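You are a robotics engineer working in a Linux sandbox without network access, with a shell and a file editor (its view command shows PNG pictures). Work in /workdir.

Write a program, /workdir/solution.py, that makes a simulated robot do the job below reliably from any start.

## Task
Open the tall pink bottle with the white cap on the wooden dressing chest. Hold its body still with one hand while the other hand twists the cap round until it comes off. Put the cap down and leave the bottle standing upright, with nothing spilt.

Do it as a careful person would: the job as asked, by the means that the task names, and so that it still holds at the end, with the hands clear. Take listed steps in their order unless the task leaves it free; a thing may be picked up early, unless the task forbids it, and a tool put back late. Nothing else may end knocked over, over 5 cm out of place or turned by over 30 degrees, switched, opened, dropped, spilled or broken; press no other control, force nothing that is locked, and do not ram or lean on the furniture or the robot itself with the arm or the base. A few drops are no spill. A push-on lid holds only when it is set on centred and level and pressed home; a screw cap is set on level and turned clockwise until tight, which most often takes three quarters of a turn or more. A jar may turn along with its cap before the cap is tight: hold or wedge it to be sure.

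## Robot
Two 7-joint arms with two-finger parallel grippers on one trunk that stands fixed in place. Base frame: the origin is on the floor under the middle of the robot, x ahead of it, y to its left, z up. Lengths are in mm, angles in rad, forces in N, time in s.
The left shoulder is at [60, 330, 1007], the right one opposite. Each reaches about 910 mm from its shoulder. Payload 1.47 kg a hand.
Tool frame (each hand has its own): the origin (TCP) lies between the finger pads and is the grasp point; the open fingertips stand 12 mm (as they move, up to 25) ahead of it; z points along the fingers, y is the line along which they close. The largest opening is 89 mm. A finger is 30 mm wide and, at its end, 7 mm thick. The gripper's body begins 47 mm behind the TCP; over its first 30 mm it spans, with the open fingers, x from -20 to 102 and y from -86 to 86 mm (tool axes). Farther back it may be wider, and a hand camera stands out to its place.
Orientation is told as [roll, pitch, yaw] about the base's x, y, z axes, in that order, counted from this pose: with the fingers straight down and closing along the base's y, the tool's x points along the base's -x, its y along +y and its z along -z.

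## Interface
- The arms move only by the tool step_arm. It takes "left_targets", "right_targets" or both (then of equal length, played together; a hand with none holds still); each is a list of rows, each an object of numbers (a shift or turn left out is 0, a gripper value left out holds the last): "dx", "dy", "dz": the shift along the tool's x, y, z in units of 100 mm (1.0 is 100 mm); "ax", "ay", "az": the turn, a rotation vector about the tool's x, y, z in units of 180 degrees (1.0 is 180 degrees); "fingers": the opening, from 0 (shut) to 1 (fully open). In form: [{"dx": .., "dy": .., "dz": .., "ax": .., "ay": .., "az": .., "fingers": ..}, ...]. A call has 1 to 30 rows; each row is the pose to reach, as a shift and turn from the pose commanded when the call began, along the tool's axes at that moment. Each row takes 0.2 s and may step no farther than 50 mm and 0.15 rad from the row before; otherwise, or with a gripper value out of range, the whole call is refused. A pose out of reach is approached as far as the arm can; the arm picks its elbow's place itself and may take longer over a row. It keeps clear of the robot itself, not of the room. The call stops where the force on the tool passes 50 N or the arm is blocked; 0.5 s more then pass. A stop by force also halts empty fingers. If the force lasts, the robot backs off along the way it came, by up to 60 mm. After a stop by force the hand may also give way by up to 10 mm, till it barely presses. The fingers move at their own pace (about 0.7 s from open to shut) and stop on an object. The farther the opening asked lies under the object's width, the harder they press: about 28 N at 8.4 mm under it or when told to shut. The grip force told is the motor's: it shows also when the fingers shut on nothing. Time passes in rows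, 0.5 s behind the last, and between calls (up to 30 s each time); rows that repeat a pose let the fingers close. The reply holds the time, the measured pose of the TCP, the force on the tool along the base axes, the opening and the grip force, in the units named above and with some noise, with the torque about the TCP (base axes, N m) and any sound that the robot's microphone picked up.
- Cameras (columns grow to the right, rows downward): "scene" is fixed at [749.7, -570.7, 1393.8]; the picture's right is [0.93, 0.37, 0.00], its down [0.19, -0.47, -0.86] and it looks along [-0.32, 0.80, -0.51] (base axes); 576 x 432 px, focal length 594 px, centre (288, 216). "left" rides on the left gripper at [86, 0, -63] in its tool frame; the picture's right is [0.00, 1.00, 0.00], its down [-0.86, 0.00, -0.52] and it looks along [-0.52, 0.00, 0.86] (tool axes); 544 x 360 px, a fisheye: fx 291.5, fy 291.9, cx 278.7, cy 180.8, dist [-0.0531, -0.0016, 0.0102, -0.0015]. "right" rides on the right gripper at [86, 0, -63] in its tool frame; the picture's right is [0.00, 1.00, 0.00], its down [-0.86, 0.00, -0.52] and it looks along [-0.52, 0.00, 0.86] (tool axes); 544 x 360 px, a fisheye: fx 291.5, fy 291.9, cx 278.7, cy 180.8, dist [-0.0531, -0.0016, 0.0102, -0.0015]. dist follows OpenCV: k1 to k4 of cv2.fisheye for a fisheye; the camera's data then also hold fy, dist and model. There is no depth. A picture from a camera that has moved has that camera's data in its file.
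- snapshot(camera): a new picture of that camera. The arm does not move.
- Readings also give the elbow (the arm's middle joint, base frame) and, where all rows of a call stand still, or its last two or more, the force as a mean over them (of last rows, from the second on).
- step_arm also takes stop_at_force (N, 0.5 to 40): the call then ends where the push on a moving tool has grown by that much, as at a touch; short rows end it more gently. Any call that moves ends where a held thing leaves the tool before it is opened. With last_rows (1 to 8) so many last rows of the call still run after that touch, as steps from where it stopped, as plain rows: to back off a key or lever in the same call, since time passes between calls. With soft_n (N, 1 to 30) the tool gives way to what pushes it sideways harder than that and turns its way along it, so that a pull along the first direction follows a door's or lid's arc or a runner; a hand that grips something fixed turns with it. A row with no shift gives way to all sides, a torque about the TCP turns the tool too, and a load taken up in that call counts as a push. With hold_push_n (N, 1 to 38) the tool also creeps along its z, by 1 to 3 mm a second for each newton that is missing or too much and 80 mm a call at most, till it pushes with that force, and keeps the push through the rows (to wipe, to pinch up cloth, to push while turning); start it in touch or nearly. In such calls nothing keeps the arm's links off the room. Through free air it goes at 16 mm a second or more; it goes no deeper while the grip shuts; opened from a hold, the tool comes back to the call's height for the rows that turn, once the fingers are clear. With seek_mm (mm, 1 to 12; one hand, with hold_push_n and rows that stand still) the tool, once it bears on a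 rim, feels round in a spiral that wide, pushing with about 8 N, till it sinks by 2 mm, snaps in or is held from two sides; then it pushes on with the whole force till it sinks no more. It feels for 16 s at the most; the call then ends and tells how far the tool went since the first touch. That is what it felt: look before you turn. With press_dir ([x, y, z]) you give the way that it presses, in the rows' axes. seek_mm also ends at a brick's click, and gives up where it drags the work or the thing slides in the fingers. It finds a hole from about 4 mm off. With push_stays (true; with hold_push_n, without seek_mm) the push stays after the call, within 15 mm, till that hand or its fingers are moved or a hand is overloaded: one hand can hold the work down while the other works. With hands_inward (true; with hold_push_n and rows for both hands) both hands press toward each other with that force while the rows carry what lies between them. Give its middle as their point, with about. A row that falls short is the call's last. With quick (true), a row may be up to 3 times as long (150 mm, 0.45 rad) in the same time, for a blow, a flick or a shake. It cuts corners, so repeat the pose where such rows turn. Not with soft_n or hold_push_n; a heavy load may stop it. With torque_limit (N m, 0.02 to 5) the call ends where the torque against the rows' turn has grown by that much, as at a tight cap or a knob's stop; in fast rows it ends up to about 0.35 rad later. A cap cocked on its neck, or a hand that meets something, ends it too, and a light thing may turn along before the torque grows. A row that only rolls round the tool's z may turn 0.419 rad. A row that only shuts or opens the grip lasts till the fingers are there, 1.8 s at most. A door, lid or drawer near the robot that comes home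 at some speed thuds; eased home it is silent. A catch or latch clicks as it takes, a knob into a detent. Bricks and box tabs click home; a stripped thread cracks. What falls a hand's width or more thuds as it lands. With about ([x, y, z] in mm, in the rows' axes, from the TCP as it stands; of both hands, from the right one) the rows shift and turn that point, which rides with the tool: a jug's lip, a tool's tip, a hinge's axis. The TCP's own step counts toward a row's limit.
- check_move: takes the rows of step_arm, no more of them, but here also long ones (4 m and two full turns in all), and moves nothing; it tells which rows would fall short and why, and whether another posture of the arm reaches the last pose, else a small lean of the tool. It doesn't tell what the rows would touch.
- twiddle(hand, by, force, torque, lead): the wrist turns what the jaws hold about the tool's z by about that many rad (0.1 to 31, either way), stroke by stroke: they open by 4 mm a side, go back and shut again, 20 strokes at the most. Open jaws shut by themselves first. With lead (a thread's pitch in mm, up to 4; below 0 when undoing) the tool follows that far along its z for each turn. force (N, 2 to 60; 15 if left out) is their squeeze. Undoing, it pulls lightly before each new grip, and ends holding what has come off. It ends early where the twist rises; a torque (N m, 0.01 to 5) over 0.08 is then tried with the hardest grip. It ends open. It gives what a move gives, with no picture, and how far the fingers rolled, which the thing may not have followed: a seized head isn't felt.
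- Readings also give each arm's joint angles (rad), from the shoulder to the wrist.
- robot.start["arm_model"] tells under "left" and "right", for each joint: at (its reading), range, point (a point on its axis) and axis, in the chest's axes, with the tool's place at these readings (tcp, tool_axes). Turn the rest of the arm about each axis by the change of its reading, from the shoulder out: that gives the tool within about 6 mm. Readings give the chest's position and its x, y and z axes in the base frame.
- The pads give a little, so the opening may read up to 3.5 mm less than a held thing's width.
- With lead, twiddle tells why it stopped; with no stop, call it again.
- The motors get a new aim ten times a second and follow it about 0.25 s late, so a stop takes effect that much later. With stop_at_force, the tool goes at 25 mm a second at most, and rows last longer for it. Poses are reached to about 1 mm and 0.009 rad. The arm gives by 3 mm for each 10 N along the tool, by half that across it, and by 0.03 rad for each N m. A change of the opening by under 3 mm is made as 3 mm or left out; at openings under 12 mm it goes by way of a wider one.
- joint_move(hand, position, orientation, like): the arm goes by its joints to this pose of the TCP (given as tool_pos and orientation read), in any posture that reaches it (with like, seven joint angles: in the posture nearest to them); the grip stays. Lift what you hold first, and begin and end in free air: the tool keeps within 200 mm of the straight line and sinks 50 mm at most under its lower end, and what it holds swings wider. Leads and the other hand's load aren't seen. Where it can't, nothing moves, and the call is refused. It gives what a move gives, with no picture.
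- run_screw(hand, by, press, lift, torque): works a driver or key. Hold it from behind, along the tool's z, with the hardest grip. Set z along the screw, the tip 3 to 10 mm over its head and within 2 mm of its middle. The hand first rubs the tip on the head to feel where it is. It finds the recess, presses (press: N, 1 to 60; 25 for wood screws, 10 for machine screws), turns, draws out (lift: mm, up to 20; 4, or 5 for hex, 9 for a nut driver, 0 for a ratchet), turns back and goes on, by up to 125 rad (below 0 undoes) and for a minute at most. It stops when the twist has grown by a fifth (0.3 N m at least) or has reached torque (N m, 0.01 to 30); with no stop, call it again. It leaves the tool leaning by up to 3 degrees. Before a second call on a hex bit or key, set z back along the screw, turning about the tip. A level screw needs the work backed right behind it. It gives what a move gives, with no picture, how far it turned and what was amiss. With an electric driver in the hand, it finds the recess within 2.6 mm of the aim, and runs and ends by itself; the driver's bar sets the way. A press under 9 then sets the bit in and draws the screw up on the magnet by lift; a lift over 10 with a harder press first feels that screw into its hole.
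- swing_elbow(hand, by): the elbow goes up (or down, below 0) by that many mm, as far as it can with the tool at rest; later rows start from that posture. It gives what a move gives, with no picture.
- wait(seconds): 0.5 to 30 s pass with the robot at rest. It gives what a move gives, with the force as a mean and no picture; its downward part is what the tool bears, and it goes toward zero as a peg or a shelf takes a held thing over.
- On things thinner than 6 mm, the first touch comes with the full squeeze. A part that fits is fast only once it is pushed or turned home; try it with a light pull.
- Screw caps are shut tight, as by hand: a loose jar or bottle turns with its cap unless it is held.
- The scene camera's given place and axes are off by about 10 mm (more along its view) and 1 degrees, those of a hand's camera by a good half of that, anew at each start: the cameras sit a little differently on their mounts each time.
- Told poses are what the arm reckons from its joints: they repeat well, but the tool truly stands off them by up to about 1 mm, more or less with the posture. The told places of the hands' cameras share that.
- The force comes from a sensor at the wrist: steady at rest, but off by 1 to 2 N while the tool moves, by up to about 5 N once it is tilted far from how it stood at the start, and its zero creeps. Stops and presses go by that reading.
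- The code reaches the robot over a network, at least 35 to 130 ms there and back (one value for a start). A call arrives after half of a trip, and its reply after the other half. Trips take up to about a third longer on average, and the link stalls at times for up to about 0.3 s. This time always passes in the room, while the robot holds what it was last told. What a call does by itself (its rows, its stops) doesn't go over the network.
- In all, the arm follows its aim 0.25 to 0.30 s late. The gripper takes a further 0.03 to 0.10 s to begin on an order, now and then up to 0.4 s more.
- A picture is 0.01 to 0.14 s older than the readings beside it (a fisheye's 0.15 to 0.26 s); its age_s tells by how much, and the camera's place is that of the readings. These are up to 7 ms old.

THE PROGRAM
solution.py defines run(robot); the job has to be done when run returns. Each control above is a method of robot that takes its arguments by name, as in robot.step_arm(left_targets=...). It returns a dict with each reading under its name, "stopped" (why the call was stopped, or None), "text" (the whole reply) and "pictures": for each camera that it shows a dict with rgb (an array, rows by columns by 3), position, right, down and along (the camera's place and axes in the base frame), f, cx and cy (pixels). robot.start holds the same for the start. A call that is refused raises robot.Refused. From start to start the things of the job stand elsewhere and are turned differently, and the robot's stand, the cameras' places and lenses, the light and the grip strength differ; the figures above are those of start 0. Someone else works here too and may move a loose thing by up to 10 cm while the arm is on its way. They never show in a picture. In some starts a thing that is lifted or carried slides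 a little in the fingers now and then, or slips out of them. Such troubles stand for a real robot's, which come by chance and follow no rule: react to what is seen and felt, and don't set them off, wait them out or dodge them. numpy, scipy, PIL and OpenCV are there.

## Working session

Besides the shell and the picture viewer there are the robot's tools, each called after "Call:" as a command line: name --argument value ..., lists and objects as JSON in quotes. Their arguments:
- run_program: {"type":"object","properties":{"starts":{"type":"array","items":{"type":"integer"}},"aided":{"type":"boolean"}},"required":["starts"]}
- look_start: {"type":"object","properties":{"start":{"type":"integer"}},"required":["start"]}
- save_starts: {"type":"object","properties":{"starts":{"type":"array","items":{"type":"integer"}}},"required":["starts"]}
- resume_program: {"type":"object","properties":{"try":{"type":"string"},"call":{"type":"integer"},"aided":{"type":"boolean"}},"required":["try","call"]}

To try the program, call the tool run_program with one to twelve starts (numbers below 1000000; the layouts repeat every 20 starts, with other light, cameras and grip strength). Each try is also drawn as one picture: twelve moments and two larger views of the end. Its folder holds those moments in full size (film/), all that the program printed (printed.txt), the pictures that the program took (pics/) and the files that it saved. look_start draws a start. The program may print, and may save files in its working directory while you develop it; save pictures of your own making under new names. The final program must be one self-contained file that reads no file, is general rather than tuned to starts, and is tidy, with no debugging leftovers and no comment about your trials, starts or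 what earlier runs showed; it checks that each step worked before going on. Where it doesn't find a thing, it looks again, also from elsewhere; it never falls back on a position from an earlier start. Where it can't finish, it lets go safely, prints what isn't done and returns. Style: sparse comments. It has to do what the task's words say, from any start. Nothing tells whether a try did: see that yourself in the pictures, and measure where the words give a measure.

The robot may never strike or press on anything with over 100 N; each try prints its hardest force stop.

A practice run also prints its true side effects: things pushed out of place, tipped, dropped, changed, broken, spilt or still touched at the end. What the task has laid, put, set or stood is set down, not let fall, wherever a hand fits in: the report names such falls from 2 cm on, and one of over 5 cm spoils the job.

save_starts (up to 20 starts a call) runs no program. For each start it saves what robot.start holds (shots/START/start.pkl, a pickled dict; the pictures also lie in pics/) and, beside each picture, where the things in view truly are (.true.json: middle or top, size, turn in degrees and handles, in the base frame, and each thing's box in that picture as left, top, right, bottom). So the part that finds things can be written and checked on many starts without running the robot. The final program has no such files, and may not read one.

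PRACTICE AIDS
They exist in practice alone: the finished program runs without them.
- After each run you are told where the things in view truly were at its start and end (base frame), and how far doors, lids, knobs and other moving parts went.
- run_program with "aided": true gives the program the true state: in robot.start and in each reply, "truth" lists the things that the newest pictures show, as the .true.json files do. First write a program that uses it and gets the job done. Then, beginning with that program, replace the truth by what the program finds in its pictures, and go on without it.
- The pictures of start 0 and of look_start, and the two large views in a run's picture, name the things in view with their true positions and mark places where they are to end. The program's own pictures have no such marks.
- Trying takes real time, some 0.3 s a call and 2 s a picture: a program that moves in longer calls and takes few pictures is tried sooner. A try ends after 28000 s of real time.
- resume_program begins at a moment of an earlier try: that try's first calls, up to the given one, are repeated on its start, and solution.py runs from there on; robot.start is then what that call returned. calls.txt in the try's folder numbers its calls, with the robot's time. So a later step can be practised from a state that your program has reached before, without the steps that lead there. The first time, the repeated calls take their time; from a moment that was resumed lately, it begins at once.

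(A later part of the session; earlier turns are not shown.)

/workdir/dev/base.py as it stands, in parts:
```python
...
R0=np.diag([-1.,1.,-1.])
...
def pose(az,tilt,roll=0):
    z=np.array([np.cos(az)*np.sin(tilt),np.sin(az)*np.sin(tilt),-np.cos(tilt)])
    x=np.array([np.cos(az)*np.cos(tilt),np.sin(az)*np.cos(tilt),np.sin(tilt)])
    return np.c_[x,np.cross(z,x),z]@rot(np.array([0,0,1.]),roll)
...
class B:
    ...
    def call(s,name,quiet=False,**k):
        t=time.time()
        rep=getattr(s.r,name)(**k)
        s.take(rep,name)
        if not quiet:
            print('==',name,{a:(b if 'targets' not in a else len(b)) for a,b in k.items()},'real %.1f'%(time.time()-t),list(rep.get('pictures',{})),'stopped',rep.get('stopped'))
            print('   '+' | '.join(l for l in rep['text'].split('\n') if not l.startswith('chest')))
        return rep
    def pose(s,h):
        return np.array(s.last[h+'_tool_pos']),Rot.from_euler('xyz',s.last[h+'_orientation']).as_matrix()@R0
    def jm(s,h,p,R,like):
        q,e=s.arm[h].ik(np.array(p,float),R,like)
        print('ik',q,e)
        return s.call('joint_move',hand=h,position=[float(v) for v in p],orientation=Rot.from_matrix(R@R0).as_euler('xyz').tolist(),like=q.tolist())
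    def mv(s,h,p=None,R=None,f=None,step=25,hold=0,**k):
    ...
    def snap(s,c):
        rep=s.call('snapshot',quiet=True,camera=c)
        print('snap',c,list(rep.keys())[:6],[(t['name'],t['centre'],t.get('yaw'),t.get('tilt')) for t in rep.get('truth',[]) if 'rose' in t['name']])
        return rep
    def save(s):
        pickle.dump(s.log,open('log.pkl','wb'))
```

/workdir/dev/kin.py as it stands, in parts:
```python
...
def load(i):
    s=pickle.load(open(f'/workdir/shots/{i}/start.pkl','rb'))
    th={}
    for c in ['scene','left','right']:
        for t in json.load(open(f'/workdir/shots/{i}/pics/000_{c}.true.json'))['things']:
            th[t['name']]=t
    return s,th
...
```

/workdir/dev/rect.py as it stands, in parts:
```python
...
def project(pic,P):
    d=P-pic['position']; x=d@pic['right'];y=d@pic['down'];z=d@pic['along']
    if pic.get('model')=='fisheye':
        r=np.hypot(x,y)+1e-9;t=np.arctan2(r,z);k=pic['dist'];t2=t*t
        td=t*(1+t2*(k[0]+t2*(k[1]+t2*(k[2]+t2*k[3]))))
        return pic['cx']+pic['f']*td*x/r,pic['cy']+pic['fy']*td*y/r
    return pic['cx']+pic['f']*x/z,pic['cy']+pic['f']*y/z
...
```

View /workdir/pics/a.png

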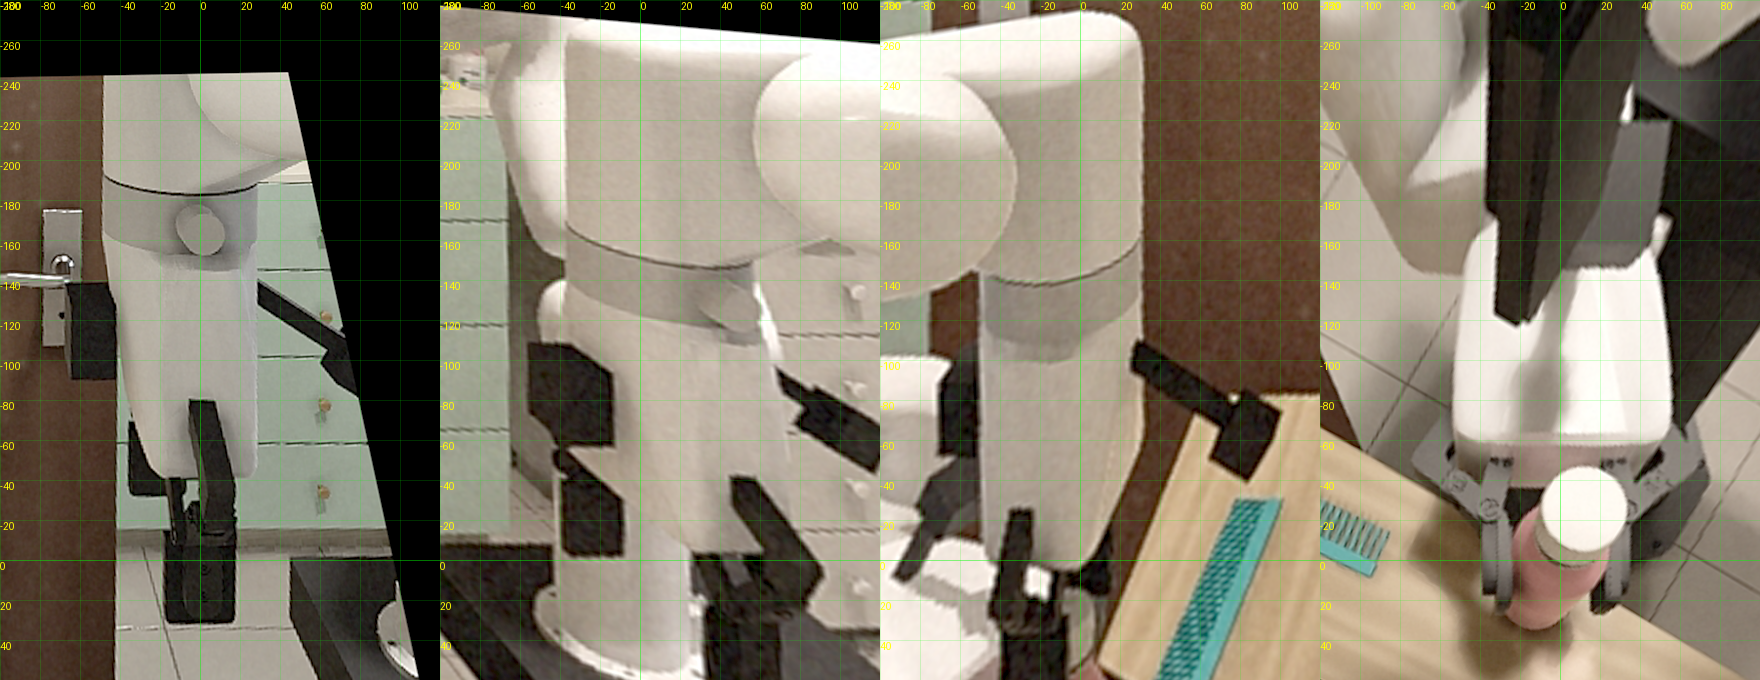

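```bash
cd /workdir/dev; python3 -c "
from rect import *
np.set_printoptions(precision=3,suppress=True,linewidth=150)
ims=[]
for i in range(20):
    s,th=load(i)
    for h in ('left','right'):
        p=s['pictures'][h];R=Rot.from_euler('xyz',s[h+'_orientation']).as_matrix()@R0
        if i<6:print(i,h,p['f'],p['fy'],p['cx'],p['cy'],p['dist'],R.T@(p['position']-s[h+'_tool_pos']),R.T@p['along'],s[h+'_width'])
        if h=='right' and i in (0,3,7,8):
            im=(255*(p['rgb'][210:]/255.)**0.5).astype('u1');im=cv2.resize(im,None,fx=3,fy=3,interpolation=cv2.INTER_CUBIC)
            for sg in (-1,1):
                P=np.array([[15,44.4,-15],[15,44.4,12],[-15,44.4,12],[-15,44.4,-15]])*[1,sg,1]
                u,v=project(p,P@R.T+s[h+'_tool_pos'])
                cv2.polylines(im,[np.int32(np.c_[u*3+1,(v-210)*3+1])],True,(0,255,0),1)
            ims.append(im)
Image.fromarray(np.vstack(ims)).save('/workdir/pics/a.png')
"
```

```text
0 left 291.5 291.9 278.7 180.8 [-0.053 -0.002  0.01  -0.002] [ 84.8  -0.6 -63.4] [-0.517  0.     0.856] 88.8
0 right 291.5 291.9 278.7 180.8 [-0.053 -0.002  0.01  -0.002] [ 87.3  -0.6 -64.2] [-0.517  0.     0.856] 88.8
1 left 291.5 291.9 278.7 180.8 [-0.053 -0.002  0.01  -0.002] [ 87.636   0.175 -63.488] [-0.517  0.     0.856] 88.9
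1 right 291.5 291.9 278.7 180.8 [-0.053 -0.002  0.01  -0.002] [ 85.398   0.742 -64.302] [-0.517  0.001  0.856] 88.9
2 left 291.5 291.9 278.7 180.8 [-0.053 -0.002  0.01  -0.002] [ 87.1  -0.6 -63.3] [-0.517  0.     0.856] 88.9
2 right 291.5 291.9 278.7 180.8 [-0.053 -0.002  0.01  -0.002] [ 85.871   0.872 -63.872] [-0.517 -0.001  0.856] 88.9
3 left 291.5 291.9 278.7 180.8 [-0.053 -0.002  0.01  -0.002] [ 86.329  -1.087 -63.63 ] [-0.518 -0.002  0.855] 88.8
3 right 291.5 291.9 278.7 180.8 [-0.053 -0.002  0.01  -0.002] [ 86.798   0.874 -63.9  ] [-0.518 -0.001  0.855] 88.8
4 left 291.5 291.9 278.7 180.8 [-0.053 -0.002  0.01  -0.002] [ 87.3   0.6 -63.6] [-0.516 -0.001  0.856] 88.9
4 right 291.5 291.9 278.7 180.8 [-0.053 -0.002  0.01  -0.002] [ 85.     0.13 -64.  ] [-0.516 -0.001  0.857] 88.9
5 left 291.5 291.9 278.7 180.8 [-0.053 -0.002  0.01  -0.002] [ 84.7  -0.2 -63.5] [-0.519 -0.001  0.855] 88.9
5 right 291.5 291.9 278.7 180.8 [-0.053 -0.002  0.01  -0.002] [ 87.173  -0.325 -64.074] [-0.518 -0.002  0.855] 88.9
```

View /workdir/pics/a.png

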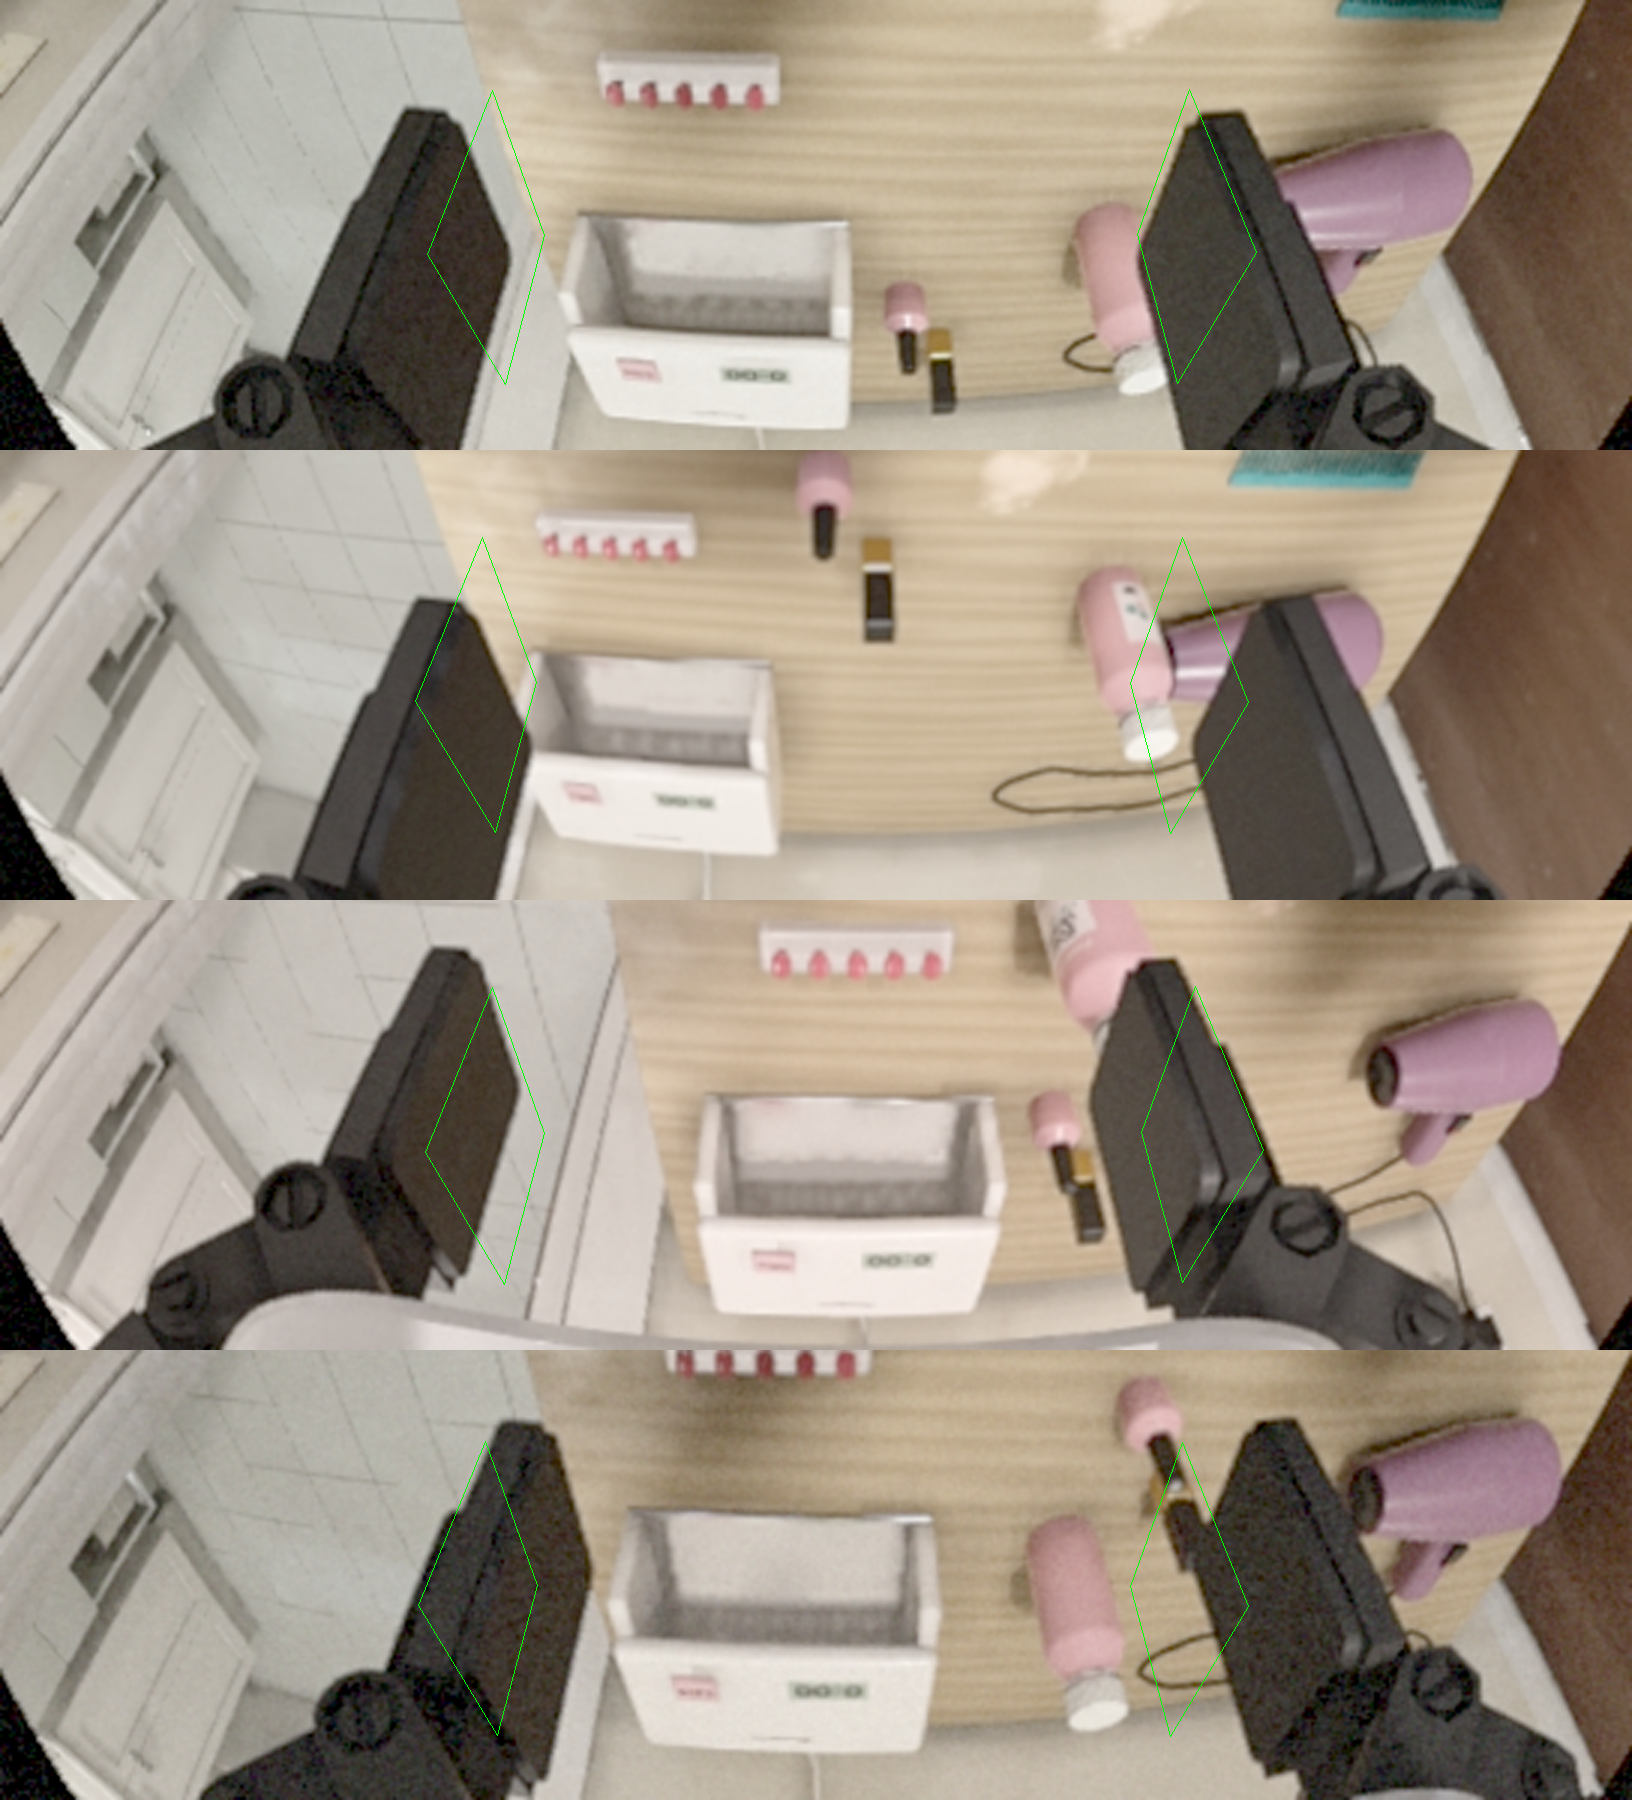

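```bash
cd /workdir/dev; python3 -c "
from rect import *
np.set_printoptions(precision=3,suppress=True,linewidth=150)
log=pickle.load(open('/workdir/runs/002_start13/log.pkl','rb'))
last={}
for tag,rep in log:
    last={**last,**rep}
    for h,p in rep.get('pictures',{}).items():
        if h!='scene':
            R=Rot.from_euler('xyz',last[h+'_orientation']).as_matrix()@R0
            print(tag,h,R.T@(p['position']-last[h+'_tool_pos']),R.T@p['along'],R.T@p['right'],p['age_s'])
print({k:v for k,v in log[2][1].items() if k not in('pictures','truth')})
print({k:v for k,v in log[25][1].items() if k not in('pictures','truth','text')})
print({k:v for k,v in log[12][1].items() if k not in('pictures','truth','text')})
O=[]
for i in range(20):
    s,th=load(i)
    for h in ('left','right'):
        p=s['pictures'][h];R=Rot.from_euler('xyz',s[h+'_orientation']).as_matrix()@R0
        O.append(np.r_[R.T@(p['position']-s[h+'_tool_pos']),R.T@p['along']])
print(np.mean(O,0),np.std(O,0))
"
```

```text
start right [ 86.899   0.374 -64.1  ] [-0.518 -0.     0.855] [-0.002  1.    -0.001] 0.156
start left [ 85.527  -0.774 -63.231] [-0.519 -0.002  0.855] [-0.002  1.     0.001] 0.233
snapshot right [ 85.432  -0.452 -64.397] [-0.515  0.     0.857] [-0.001  1.    -0.001] 0.175
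snapshot left [ 86.689   1.071 -63.347] [-0.516  0.001  0.857] [-0.001  1.    -0.001] 0.225
snapshot left [ 86.079   0.601 -62.342] [-0.515  0.     0.857] [-0.002  1.    -0.001] 0.213
snapshot right [ 85.494  -0.505 -64.313] [-0.516  0.     0.857] [-0.001  1.    -0.001] 0.16
snapshot left [ 86.59    0.585 -62.053] [-0.515 -0.002  0.857] [-0.002  1.     0.001] 0.239
snapshot right [ 85.538  -0.506 -64.403] [-0.516  0.001  0.857] [-0.001  1.    -0.001] 0.163
snapshot right [ 85.3    -0.786 -64.201] [-0.515  0.     0.857] [-0.001  1.    -0.001] 0.156
snapshot left [ 86.589   0.497 -62.105] [-0.515 -0.002  0.857] [-0.002  1.     0.001] 0.213
snapshot right [ 85.     -0.286 -64.3  ] [-0.515  0.     0.857] [-0.001  1.    -0.001] 0.161
snapshot left [ 86.591   0.586 -62.052] [-0.515 -0.002  0.857] [-0.002  1.     0.001] 0.211
snapshot right [ 85.    -0.35 -64.2 ] [-0.515  0.     0.857] [-0.001  1.    -0.001] 0.184
snapshot left [ 86.589   0.546 -62.192] [-0.514 -0.002  0.858] [-0.002  1.     0.001] 0.21
snapshot left [ 86.693   0.589 -62.049] [-0.515 -0.002  0.857] [-0.002  1.     0.001] 0.208
snapshot left [ 86.606   0.503 -61.962] [-0.517  0.     0.856] [-0.001  1.    -0.001] 0.237
snapshot left [ 86.538   0.573 -62.046] [-0.516  0.     0.856] [-0.001  1.    -0.001] 0.215
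{'stopped': None, 'text': 'taken', 'taken': ''}
{'stopped': None, 't': 40.0, 'left_tool_pos': [562.2, -3.4, 867.6], 'left_orientation': [-2.649, 1.571, -0.038], 'left_contact_force': [0.5, -0.2, 0.6], 'left_mean force': [0.35, -0.4, 0.79], 'left_torque': [-0.05, 0.07, 0.01], 'left_width': 45.1, 'left_grasp_force': 27.9, 'left_joint angles': [1.609, 1.6, -1.117, 2.246, 0.438, -1.246, 1.222], 'left_elbow': [95.9, 36.0, 975.1], 'right_tool_pos': [561.2, -2.9, 939.5], 'right_orientation': [0.002, 0.0, -0.139], 'right_contact_force': [-0.1, -0.4, 0.1], 'right_mean force': [0.16, -0.11, 0.04], 'right_torque': [0.05, -0.01, 0.0], 'right_width': 47.2, 'right_grasp_force': 0.0, 'right_joint angles': [0.087, 0.538, 0.644, 1.501, -0.333, 1.211, -2.222], 'right_elbow': [242.9, -282.1, 1237.1], 'chest position': [-0.1, 0.1, 1006.9], 'chest axes': [[1.0, 0.0, 0.0], [0.0, 1.0, 0.0], [0.0, 0.0, 1.0]], 'fingers rolled': -3.002, 'strokes': 2}
{'stopped': None, 't': 19.9, 'left_tool_pos': [562.1, -3.4, 867.6], 'left_orientation': [-2.454, 1.571, 0.157], 'left_contact_force': [0.5, -0.2, 0.7], 'left_mean force': [0.5, -0.17, 0.72], 'left_torque': [-0.03, 0.07, 0.02], 'left_width': 45.1, 'left_grasp_force': 27.9, 'left_joint angles': [1.611, 1.6, -1.117, 2.248, 0.436, -1.246, 1.222], 'left_elbow': [95.9, 36.0, 975.1], 'right_tool_pos': [560.2, -199.5, 1129.8], 'right_orientation': [-0.002, 0.448, 3.138], 'right_contact_force': [0.3, -0.1, 0.1], 'right_mean force': [0.28, 0.03, 0.23], 'right_torque': [0.0, 0.05, -0.01], 'right_width': 88.9, 'right_grasp_force': 0.2, 'right_joint angles': [0.29, -0.197, 0.014, 1.943, -0.154, 0.972, 0.367], 'right_elbow': [53.9, -330.9, 1305.1], "left joints allow a turn about the tool's z of": [4.712, -4.712], 'chest position': [-0.1, 0.1, 1006.9], 'chest axes':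 [[1.0, 0.0, 0.0], [0.0, 1.0, 0.0], [0.0, 0.0, 1.0]]}
[ 86.354   0.011 -63.738  -0.517  -0.      0.856] [0.841 0.882 0.36  0.001 0.001 0.001]
```

```bash
cd /workdir/dev; cat > fing0.py <<'EOF'
from rect import *
from scipy.optimize import least_squares
from scipy.ndimage import map_coordinates, gaussian_filter
np.set_printoptions(precision=2,suppress=True,linewidth=170)
AN=np.array([[0,1,0],[-.856,0,-.517],[-.517,0,.856]]).T; CN=np.array([86.35,0,-63.7])
def proj(pic,m,P):
    A=AN@Rot.from_rotvec(m[3:]).as_matrix()
    q=dict(pic);q['position']=CN+m[:3];q['right'],q['down'],q['along']=A.T
    return np.stack(project(q,P),-1)
def segs(g,w=44.4):
    zt,xh,th,zt2,th2,xh2=g
    return [([-xh,w,-22],[-xh,w,zt-3]),([-xh+3,w,zt],[xh-3,w,zt]),([xh,w+1.5,zt2],[xh,w+th-1.5,zt2]),([xh,w+th,zt-3],[xh,w+th,-3]),([xh2,w+th2,-10],[xh2,w+th2,-24])]
NP=[10,10,4,6,6]
def outline(pic,m,g):
    U=[];N=[]
    for sg in (1,-1):
        for (a,b),n in zip(segs(g),NP):
            a=np.array(a)*[1,sg,1];b=np.array(b)*[1,sg,1]
            P=a+np.linspace(0,1,n)[:,None]*(b-a)
            u=proj(pic,m,P);t=proj(pic,m,P+(b-a)*.01)-u;t/=np.linalg.norm(t,axis=1)[:,None]
            U.append(u);N.append(sg*np.c_[t[:,1],-t[:,0]])
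    return np.vstack(U),np.vstack(N)
def samp(im,u): return map_coordinates(im,[u[...,1],u[...,0]],order=1,mode='nearest')
def edges(im,U,N,r):
    s=np.arange(-r-1,r+1.01,.5)
    pr=samp(im,U[:,None]+s[None,:,None]*N[:,None])
    d=pr[:,4:]-pr[:,:-4];s=s[2:-2]
    k=d.argmax(1);i=np.arange(len(k));k=np.clip(k,1,len(s)-2)
    a,b,c=d[i,k-1],d[i,k],d[i,k+1]
    off=s[k]+.5*np.clip((c-a)/(2*(2*b-a-c)+1e-9),-1,1)
    return U+off[:,None]*N,np.clip(b,0,None)
pics=[]
for i in range(20):
    s,_=load(i)
    for h in ('left','right'):pics.append(s['pictures'][h])
g=np.array([10.,15,7,10,9.5,13])
G=[gaussian_filter(p['rgb'].max(2).astype(float),.7) for p in pics]
M=[]
grid=np.stack(np.meshgrid(*[np.arange(-14,14.1,2)]*3,indexing='ij'),-1).reshape(-1,3)
base=[outline(pics[0],np.r_[t,0,0,0],g) for t in grid]
BU=np.array([b[0] for b in base]);BN=np.array([b[1] for b in base])
for p,im in zip(pics,G):
    L=np.log(im+10)
    sc=np.clip(samp(L,BU+3*BN)-samp(L,BU-3*BN),-.7,.7).mean(1)
    M.append(np.r_[grid[sc.argmax()],0,0,0])
sig=np.array([3.5]*3+[.007]*3)
for it,r in enumerate((6,4,3,3,2,2,2)):
    E=[]
    for k,(p,im) in enumerate(zip(pics,G)):
        U,N=outline(p,M[k],g);T,w=edges(im,U,N,r);w=np.clip(w/25,0,1);E.append((T,N,w))
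    def res(x):
        gg=x[:6];out=[]
        for k,p in enumerate(pics):
            m=x[6+6*k:12+6*k];T,N,w=E[k]
            e=((outline(p,m,gg)[0]-T)*N).sum(1)/.5
            out.append(np.r_[w*e/(1+e*e/4)**.25,m/sig])
        return np.concatenate(out)
    n=2*sum(NP)+6;S=np.zeros((40*n,246),bool);S[:,:6]=1
    for k in range(40):S[k*n:(k+1)*n,6+6*k:12+6*k]=1
    x=least_squares(res,np.r_[g,np.ravel(M)],jac_sparsity=S,x_scale=np.r_[np.ones(6),np.tile(sig,40)],max_nfev=6).x
    g=x[:6];M=list(x[6:].reshape(-1,6))
    print(r,g,np.mean(M,0)*[1,1,1,57,57,57],np.std(M,0)*[1,1,1,57,57,57],flush=True)
R=np.array([((outline(p,M[k],g)[0]-E[k][0])*E[k][1]).sum(1) for k,p in enumerate(pics)])
print(np.median(R,0));print(np.median(abs(R),1))
pickle.dump((g,M),open('fing.pkl','wb'))
ims=[]
for k in (1,7,20,33):
    im=(255*(pics[k]['rgb'][210:]/255.)**0.5).astype('u1');im=cv2.resize(im,None,fx=3,fy=3,interpolation=cv2.INTER_CUBIC)
    U,N=outline(pics[k],M[k],g)
    for u,n in zip(U,N):
        a=(u-[0,210])*3+1;cv2.line(im,tuple(np.int32(a.round())),tuple(np.int32(a+n*8)),(0,255,0),1)
    ims.append(im)
Image.fromarray(np.vstack(ims)).save('/workdir/pics/a.png')
EOF
time python3 fing0.py
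```

```text
6 [10.84 15.1   6.94  9.94 13.6   7.55] [-1.65 -0.01  0.29  0.02  0.16  0.01] [4.04 3.64 5.27 0.21 0.26 0.4 ]
4 [10.51 15.07  6.98  9.7  13.48  7.75] [-1.55 -0.04  0.05 -0.05  0.17  0.01] [4.03 3.62 5.26 0.24 0.29 0.4 ]
3 [10.46 15.07  6.98  9.64 13.54  7.66] [-1.56 -0.04  0.   -0.04  0.17  0.01] [4.03 3.6  5.24 0.23 0.28 0.4 ]
3 [10.46 15.06  6.98  9.66 13.55  7.65] [-1.56 -0.04  0.   -0.04  0.17  0.01] [4.04 3.61 5.24 0.23 0.27 0.4 ]
2 [10.46 15.06  6.98  9.66 13.54  7.66] [-1.56 -0.04 -0.   -0.04  0.17  0.01] [4.04 3.6  5.22 0.22 0.28 0.4 ]
2 [10.47 15.06  6.98  9.66 13.54  7.66] [-1.56 -0.04  0.   -0.04  0.17  0.01] [4.04 3.6  5.22 0.22 0.28 0.4 ]
2 [10.47 15.06  6.98  9.66 13.54  7.66] [-1.56 -0.04  0.   -0.04  0.17  0.01] [4.04 3.6  5.22 0.22 0.28 0.4 ]
[-0.14 -0.08 -0.05 -0.07 -0.07 -0.04  0.02 -0.07  0.01 -0.04  0.01  0.02  0.01 -0.02 -0.01 -0.05 -0.06 -0.08 -0.07  0.3   0.09  0.04  0.02  0.01 -0.04 -0.03 -0.08 -0.09
 -0.09 -0.1  -0.05 -0.11 -0.18 -0.12 -0.26 -0.13  0.05  0.07  0.08  0.08  0.04  0.08  0.08  0.09  0.05  0.15  0.04  0.03  0.02  0.01  0.01 -0.08 -0.05 -0.04 -0.04  0.26
  0.12 -0.03 -0.08 -0.06 -0.    0.01  0.02  0.02  0.01 -0.    0.17  0.08  0.12  0.11  0.01  0.02]
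[0.08 0.08 0.24 0.12 0.14 0.08 0.18 0.11 0.13 0.06 0.67 0.2  0.15 0.11 0.1  0.07 0.1  0.11 0.12 0.12 0.23 0.1  0.13 0.17 0.13 0.12 0.14 0.13 0.13 0.2  0.14 0.09 0.12
 0.14 0.18 0.06 0.14 0.12 0.18 0.14]
real	0m22.024s
user	0m21.708s
sys	0m0.359s
```

View /workdir/pics/a.png

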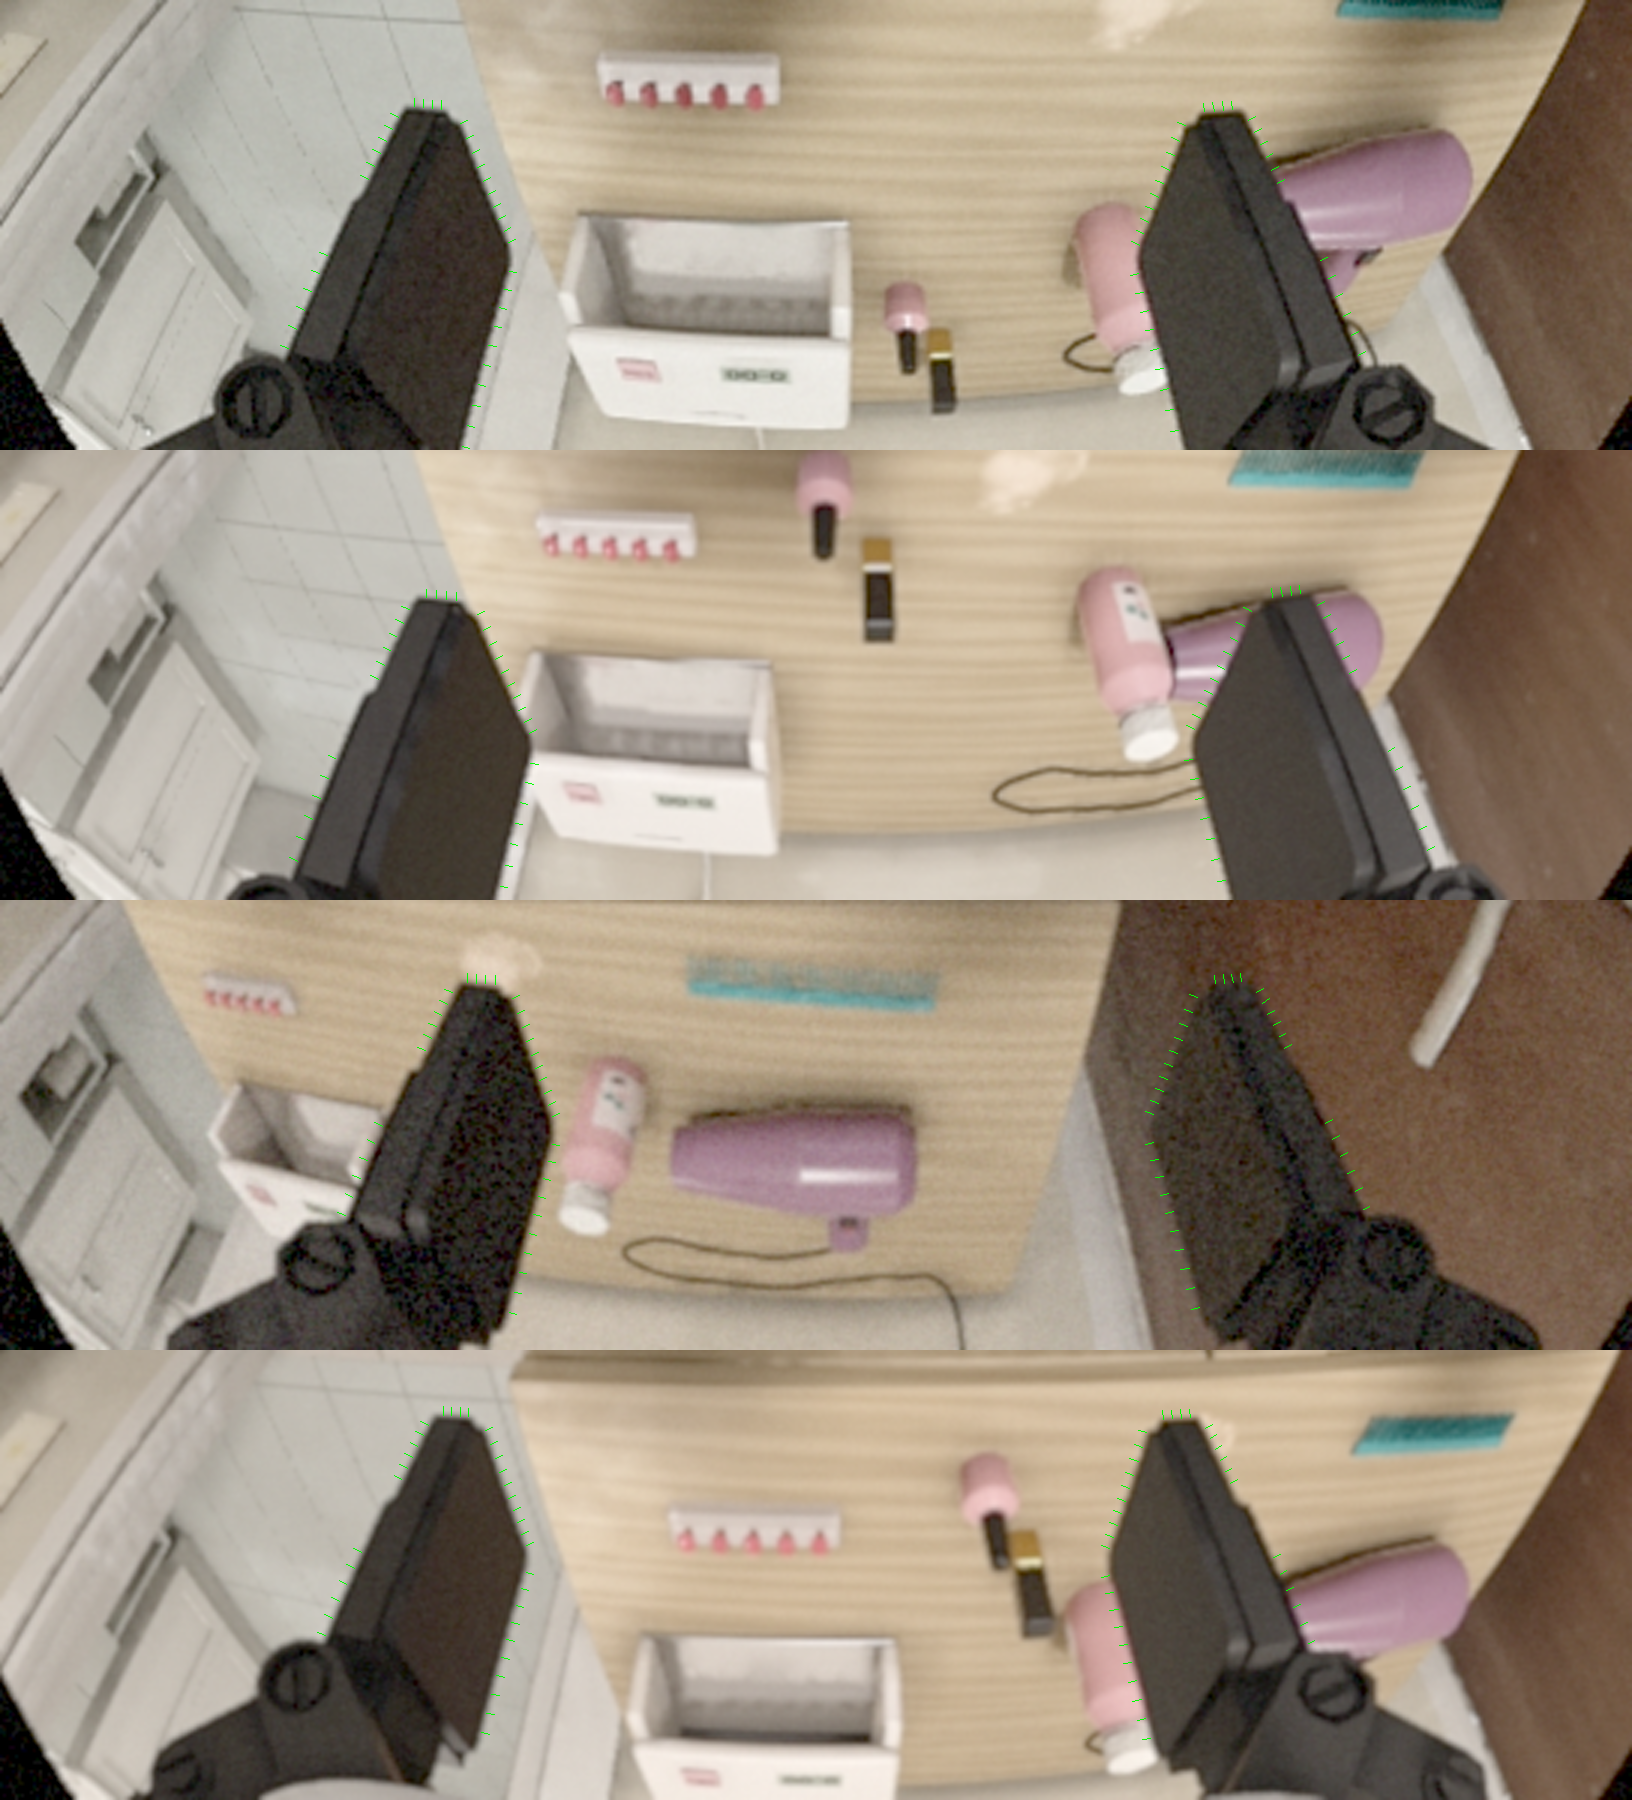

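```bash
cd /workdir/dev && cat > e2.py <<'EOF'
def run(robot):
    b=B(robot)
    try:
        b.jm('right',[560,-190,1210],pose(0,0.545),[.3,.1,0,1.7,0,1.2,0])
        b.jm('left',[560,150,1210],pose(0,0.545),[.3,.1,0,1.7,0,1.2,0])
        b.call('wait',seconds=.5)
        b.snap('right');b.snap('left')
        c=np.array(b.truth['rose water bottle']['centre']);print(c)
        az=np.arctan2(c[1]+330,c[0]-60);R=pose(az,np.pi/4);g=np.r_[c[:2],928.]
        b.mv('right',g-R[:,2]*110,R,step=40,hold=1)
        b.snap('right');b.snap('left')
    finally:
        b.save()
EOF
cat base.py e2.py > ../solution.py
```

```text
(no output)
```

Call:
run_program --starts '[20,23,26,28,29,31,32,34,35,38,39,27]' --aided true

```text
start 20: the program ran to its end; ended at 12 s after 8 calls; force stops 0; side effects: none; picture: runs/003_start20/film.png
truly, at the start (base frame, mm): rose water bottle middle [730.0, 28.0, 864.0], turned 105.0 degrees; stand of gel nail tips middle [588.0, -235.0, 812.0], turned -90.0 degrees; comb middle [548.0, 225.0, 802.0], turned -95.0 degrees; rose water bottle cap middle [730.0, 28.0, 923.0], turned 105.0 degrees; laundry door lever middle [331.0, 558.0, 1021.0], turned to -0.0 degrees (shut 0.0, open 40.0)
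truly, at the end (base frame, mm): rose water bottle middle [730.0, 28.0, 864.0], turned 105.0 degrees; rose water bottle cap middle [730.0, 28.0, 923.0], turned 105.0 degrees; nail polish bottle middle [804.0, -105.0, 835.0], turned -90.0 degrees; lipstick middle [864.0, -75.0, 836.0], turned -90.0 degrees; hair dryer middle [740.0, 210.0, 840.0], turned -90.0 degrees; stand of gel nail tips middle [588.0, -235.0, 812.0], turned -90.0 degrees; nail curing lamp middle [788.0, -235.0, 844.0], turned -90.0 degrees; nail curing lamp start button middle [773.0, -280.0, 890.0], slid to -0.0 (shut 0.0, open 3.0); hair dryer switch middle [763.0, 250.0, 845.0], turned to -11.0 degrees (shut -11.0, open 11.0); comb middle [548.0, 225.0, 802.0], turned -95.0 degrees; dressing chest right top drawer middle [671.0, -167.0, 678.0], slid to 0.0 (shut 0.0, open 351.0); nail curing lamp plug middle [969.0, -215.0, 980.0], turned -90.0 degrees; hair dryer cord middle [922.0, 206.0, 819.0]; nail curing lamp cord middle [935.0, -228.0, 846.0]; nail curing lamp wall switch middle [968.0, -278.0, 980.0], turned to 11.0 degrees (shut -11.0, open 11.0); hair dryer wall switch middle [967.0, 292.0, 980.0], turned to 11.0 degrees (shut -11.0, open 11.0)
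truly, parts that move: laundry door lever turns from 0 (shut) to 40 (open) degrees: -0 at the start, -0 to -0 on the way, -0 at the end; nail curing lamp start button slides from 0 (shut) to 3 (open) mm: -0 at the start, -0 to -0 on the way, -0 at the end; hair dryer switch turns from -11 (shut) to 11 (open) degrees: -11 at the start, -11 to -11 on the way, -11 at the end; dressing chest right top drawer slides from 0 (shut) to 351 (open) mm: 0 at the start, 0 to 0 on the way, 0 at the end; dressing chest left top drawer slides from 0 (shut) to 351 (open) mm: 0 at the start, 0 to 0 on the way, 0 at the end; nail curing lamp wall switch turns from -11 (shut) to 11 (open) degrees: 11 at the start, 11 to 11 on the way, 11 at the end; hair dryer wall switch turns from -11 (shut) to 11 (open) degrees: 11 at the start, 11 to 11 on the way, 11 at the end
ht_orientation: [0.0, 0.548, -3.14] | right_contact_force: [0.7, 0.3, -0.8] | right_torque: [-0.04, 0.03, -0.03] | right_width: 88.8 | right_grasp_force: 0.0 | right_joint angles: [0.269, -0.216, 0.063, 1.78, -0.18, 1.061, 0.379] | right_elbow: [48.2, -330.1, 1303.9]
== wait {'seconds': 0.5} real 2.2 [] stopped None
   t: 9.1 | left_tool_pos: [559.7, 149.8, 1209.9] | left_orientation: [0.003, 0.546, 3.14] | left_contact_force: [-0.2, 0.4, 0.3] | left_mean force: [-0.21, 0.39, 0.3] | left_torque: [-0.06, 0.0, -0.02] | left_width: 88.8 | left_grasp_force: 0.0 | left_joint angles: [0.304, -0.166, 0.11, 1.726, -0.216, 1.082, 0.468] | left_elbow: [61.0, 324.0, 1305.1] | right_tool_pos: [559.7, -189.8, 1210.1] | right_orientation: [0.0, 0.548, -3.14] | right_contact_force: [0.6, 0.5, -0.8] | right_mean force: [0.51, 0.31, -0.83] | right_torque: [-0.05, 0.01, -0.04] | right_width: 88.8 | right_grasp_force: 0.1 | right_joint angles: [0.269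, -0.216, 0.063, 1.78, -0.18, 1.061, 0.379] | right_elbow: [48.2, -330.1, 1303.9]
snap right ['stopped', 'text', 'taken', 'truth', 'pictures'] [('rose water bottle', [730.0, 28.0, 864.0], 105.0, 0), ('rose water bottle cap', [730.0, 28.0, 923.0], 105.0, 0)]
snap left ['stopped', 'text', 'taken', 'truth', 'pictures'] [('rose water bottle', [730.0, 28.0, 864.0], 105.0, 0), ('rose water bottle cap', [730.0, 28.0, 923.0], 105.0, 0)]
[730.  28. 864.]
== step_arm {'right_targets': 9} real 5.5 [] stopped None
   t: 11.8 | left_tool_pos: [559.7, 149.9, 1209.9] | left_orientation: [0.003, 0.546, 3.14] | left_contact_force: [-0.1, 0.4, 0.3] | left_torque: [-0.05, 0.01, -0.02] | left_width: 88.8 | left_grasp_force: 0.1 | left_joint angles: [0.304, -0.166, 0.11, 1.726, -0.216, 1.082, 0.468] | left_elbow: [61.0, 324.0, 1305.1] | right_tool_pos: [661.3, -9.1, 1005.3] | right_orientation: [0.0, 0.784, -2.653] | right_contact_force: [0.2, 0.2, -0.1] | right_torque: [-0.01, 0.0, -0.02] | right_width: 88.8 | right_grasp_force: 0.1 | right_joint angles: [0.34, 0.295, 0.147, 1.929, -0.173, 0.14, 0.134] | right_elbow: [184.0, -278.0, 1272.0] | right joints allow a turn about the tool's z of: [3.84, -3.84]
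snap right ['stopped', 'text', 'taken', 'truth', 'pictures'] [('rose water bottle', [730.0, 28.0, 864.0], 105.0, 0), ('rose water bottle cap', [730.0, 28.0, 923.0], 105.0, 0)]
snap left ['stopped', 'text', 'taken', 'truth', 'pictures'] [('rose water bottle', [730.0, 28.0, 864.0], 105.0, 0), ('rose water bottle cap', [730.0, 28.0, 923.0], 105.0, 0)]

start 23: the program ran to its end; ended at 11 s after 8 calls; force stops 0; side effects: none; picture: runs/003_start23/film.png
truly, at the start (base frame, mm): rose water bottle middle [695.0, 31.0, 864.0], turned -156.0 degrees; nail polish bottle middle [591.0, -155.0, 835.0], turned -90.0 degrees; lipstick middle [651.0, -125.0, 836.0], turned -90.0 degrees; laundry door lever middle [381.0, 508.0, 1021.0], turned to -0.0 degrees (shut 0.0, open 40.0); stand of gel nail tips middle [638.0, -285.0, 812.0], turned -90.0 degrees; rose water bottle cap middle [695.0, 31.0, 923.0], turned -156.0 degrees; comb middle [598.0, 175.0, 802.0], turned -95.0 degrees
truly, at the end (base frame, mm): rose water bottle middle [695.0, 31.0, 864.0], turned -156.0 degrees; rose water bottle cap middle [695.0, 31.0, 923.0], turned -156.0 degrees; lipstick middle [651.0, -125.0, 836.0], turned -90.0 degrees; nail polish bottle middle [591.0, -155.0, 835.0], turned -90.0 degrees; comb middle [598.0, 175.0, 802.0], turned -95.0 degrees; hair dryer middle [790.0, 160.0, 840.0], turned -90.0 degrees; hair dryer switch middle [813.0, 200.0, 845.0], turned to -11.0 degrees (shut -11.0, open 11.0); stand of gel nail tips middle [638.0, -285.0, 812.0], turned -90.0 degrees; dressing chest left top drawer middle [721.0, 167.0, 678.0], slid to 0.0 (shut 0.0, open 351.0); nail curing lamp middle [838.0, -285.0, 844.0], turned -90.0 degrees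; nail curing lamp start button middle [823.0, -330.0, 890.0], slid to -0.0 (shut 0.0, open 3.0); dressing chest right top drawer middle [721.0, -217.0, 678.0], slid to 0.0 (shut 0.0, open 351.0); hair dryer cord middle [972.0, 156.0, 819.0]; laundry door middle [669.0, 519.0, 999.0], turned to 92.0 degrees (shut 0.0, open 100.0); laundry door lever middle [381.0, 508.0, 1021.0], turned to -0.0 degrees (shut 0.0, open 40.0)
truly, parts that move: laundry door lever turns from 0 (shut) to 40 (open) degrees: -0 at the start, -0 to -0 on the way, -0 at the end; nail curing lamp start button slides from 0 (shut) to 3 (open) mm: -0 at the start, -0 to -0 on the way, -0 at the end; laundry door turns from 0 (shut) to 100 (open) degrees: 92 at the start, 92 to 92 on the way, 92 at the end; hair dryer switch turns from -11 (shut) to 11 (open) degrees: -11 at the start, -11 to -11 on the way, -11 at the end; dressing chest left top drawer slides from 0 (shut) to 351 (open) mm: 0 at the start, 0 to 0 on the way, 0 at the end; dressing chest right top drawer slides from 0 (shut) to 351 (open) mm: 0 at the start, 0 to 0 on the way, 0 at the end
4, 0.544, -3.14] | right_contact_force: [-0.5, -0.1, 0.1] | right_torque: [0.01, -0.06, 0.02] | right_width: 88.7 | right_grasp_force: 0.2 | right_joint angles: [0.291, -0.211, 0.044, 1.773, -0.188, 1.07, 0.384] | right_elbow: [49.1, -330.9, 1304.1]
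== wait {'seconds': 0.5} real 2.5 [] stopped None
   t: 8.9 | left_tool_pos: [559.7, 149.9, 1209.8] | left_orientation: [0.0, 0.548, 3.136] | left_contact_force: [0.1, 0.3, 0.3] | left_mean force: [0.22, 0.22, 0.28] | left_torque: [-0.04, 0.04, -0.03] | left_width: 88.7 | left_grasp_force: 0.0 | left_joint angles: [0.328, -0.168, 0.089, 1.728, -0.223, 1.082, 0.469] | left_elbow: [61.2, 324.9, 1305.1] | right_tool_pos: [560.1, -189.8, 1209.9] | right_orientation: [0.004, 0.544, -3.14] | right_contact_force: [-0.6, -0.1, -0.1] | right_mean force: [-0.45, -0.08, 0.07] | right_torque: [0.01, -0.08, 0.02] | right_width: 88.7 | right_grasp_force: 0.1 | right_joint angles: [0.291, -0.211, 0.044, 1.773, -0.188, 1.07, 0.384] | right_elbow: [49.1, -330.9, 1304.1]
snap right ['stopped', 'text', 'taken', 'truth', 'pictures'] [('rose water bottle', [695.0, 31.0, 864.0], -156.0, 0), ('rose water bottle cap', [695.0, 31.0, 923.0], -156.0, 0)]
snap left ['stopped', 'text', 'taken', 'truth', 'pictures'] [('rose water bottle', [695.0, 31.0, 864.0], -156.0, 0), ('rose water bottle cap', [695.0, 31.0, 923.0], -156.0, 0)]
[695.  31. 864.]
== step_arm {'right_targets': 9} real 5.5 [] stopped None
   t: 11.3 | left_tool_pos: [559.7, 150.1, 1209.8] | left_orientation: [0.0, 0.548, 3.136] | left_contact_force: [0.2, 0.2, -0.3] | left_torque: [-0.03, 0.0, -0.02] | left_width: 88.7 | left_grasp_force: 0.1 | left_joint angles: [0.328, -0.168, 0.089, 1.728, -0.223, 1.082, 0.469] | left_elbow: [61.2, 324.9, 1305.1] | right_tool_pos: [627.2, -6.7, 1006.0] | right_orientation: [-0.004, 0.787, -2.63] | right_contact_force: [-1.4, 0.6, 1.1] | right_torque: [-0.13, -0.03, -0.11] | right_width: 88.7 | right_grasp_force: 0.0 | right_joint angles: [0.379, 0.204, 0.133, 2.053, -0.124, 0.099, 0.103] | right_elbow: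 [160.0, -283.1, 1282.9] | right joints allow a turn about the tool's z of: [3.84, -3.84]
snap right ['stopped', 'text', 'taken', 'truth', 'pictures'] [('rose water bottle', [695.0, 31.0, 864.0], -156.0, 0), ('rose water bottle cap', [695.0, 31.0, 923.0], -156.0, 0)]
snap left ['stopped', 'text', 'taken', 'truth', 'pictures'] [('rose water bottle', [695.0, 31.0, 864.0], -156.0, 0), ('rose water bottle cap', [695.0, 31.0, 923.0], -156.0, 0)]

start 26: the program ran to its end; ended at 12 s after 8 calls; force stops 0; side effects: none; picture: runs/003_start26/film.png
truly, at the start (base frame, mm): rose water bottle middle [731.0, 74.0, 864.0], turned -104.0 degrees; laundry door lever middle [331.0, 558.0, 1021.0], turned to -0.0 degrees (shut 0.0, open 40.0); comb middle [548.0, 225.0, 802.0], turned -95.0 degrees; stand of gel nail tips middle [588.0, -235.0, 812.0], turned -90.0 degrees; nail polish bottle middle [628.0, -38.0, 835.0], turned -90.0 degrees
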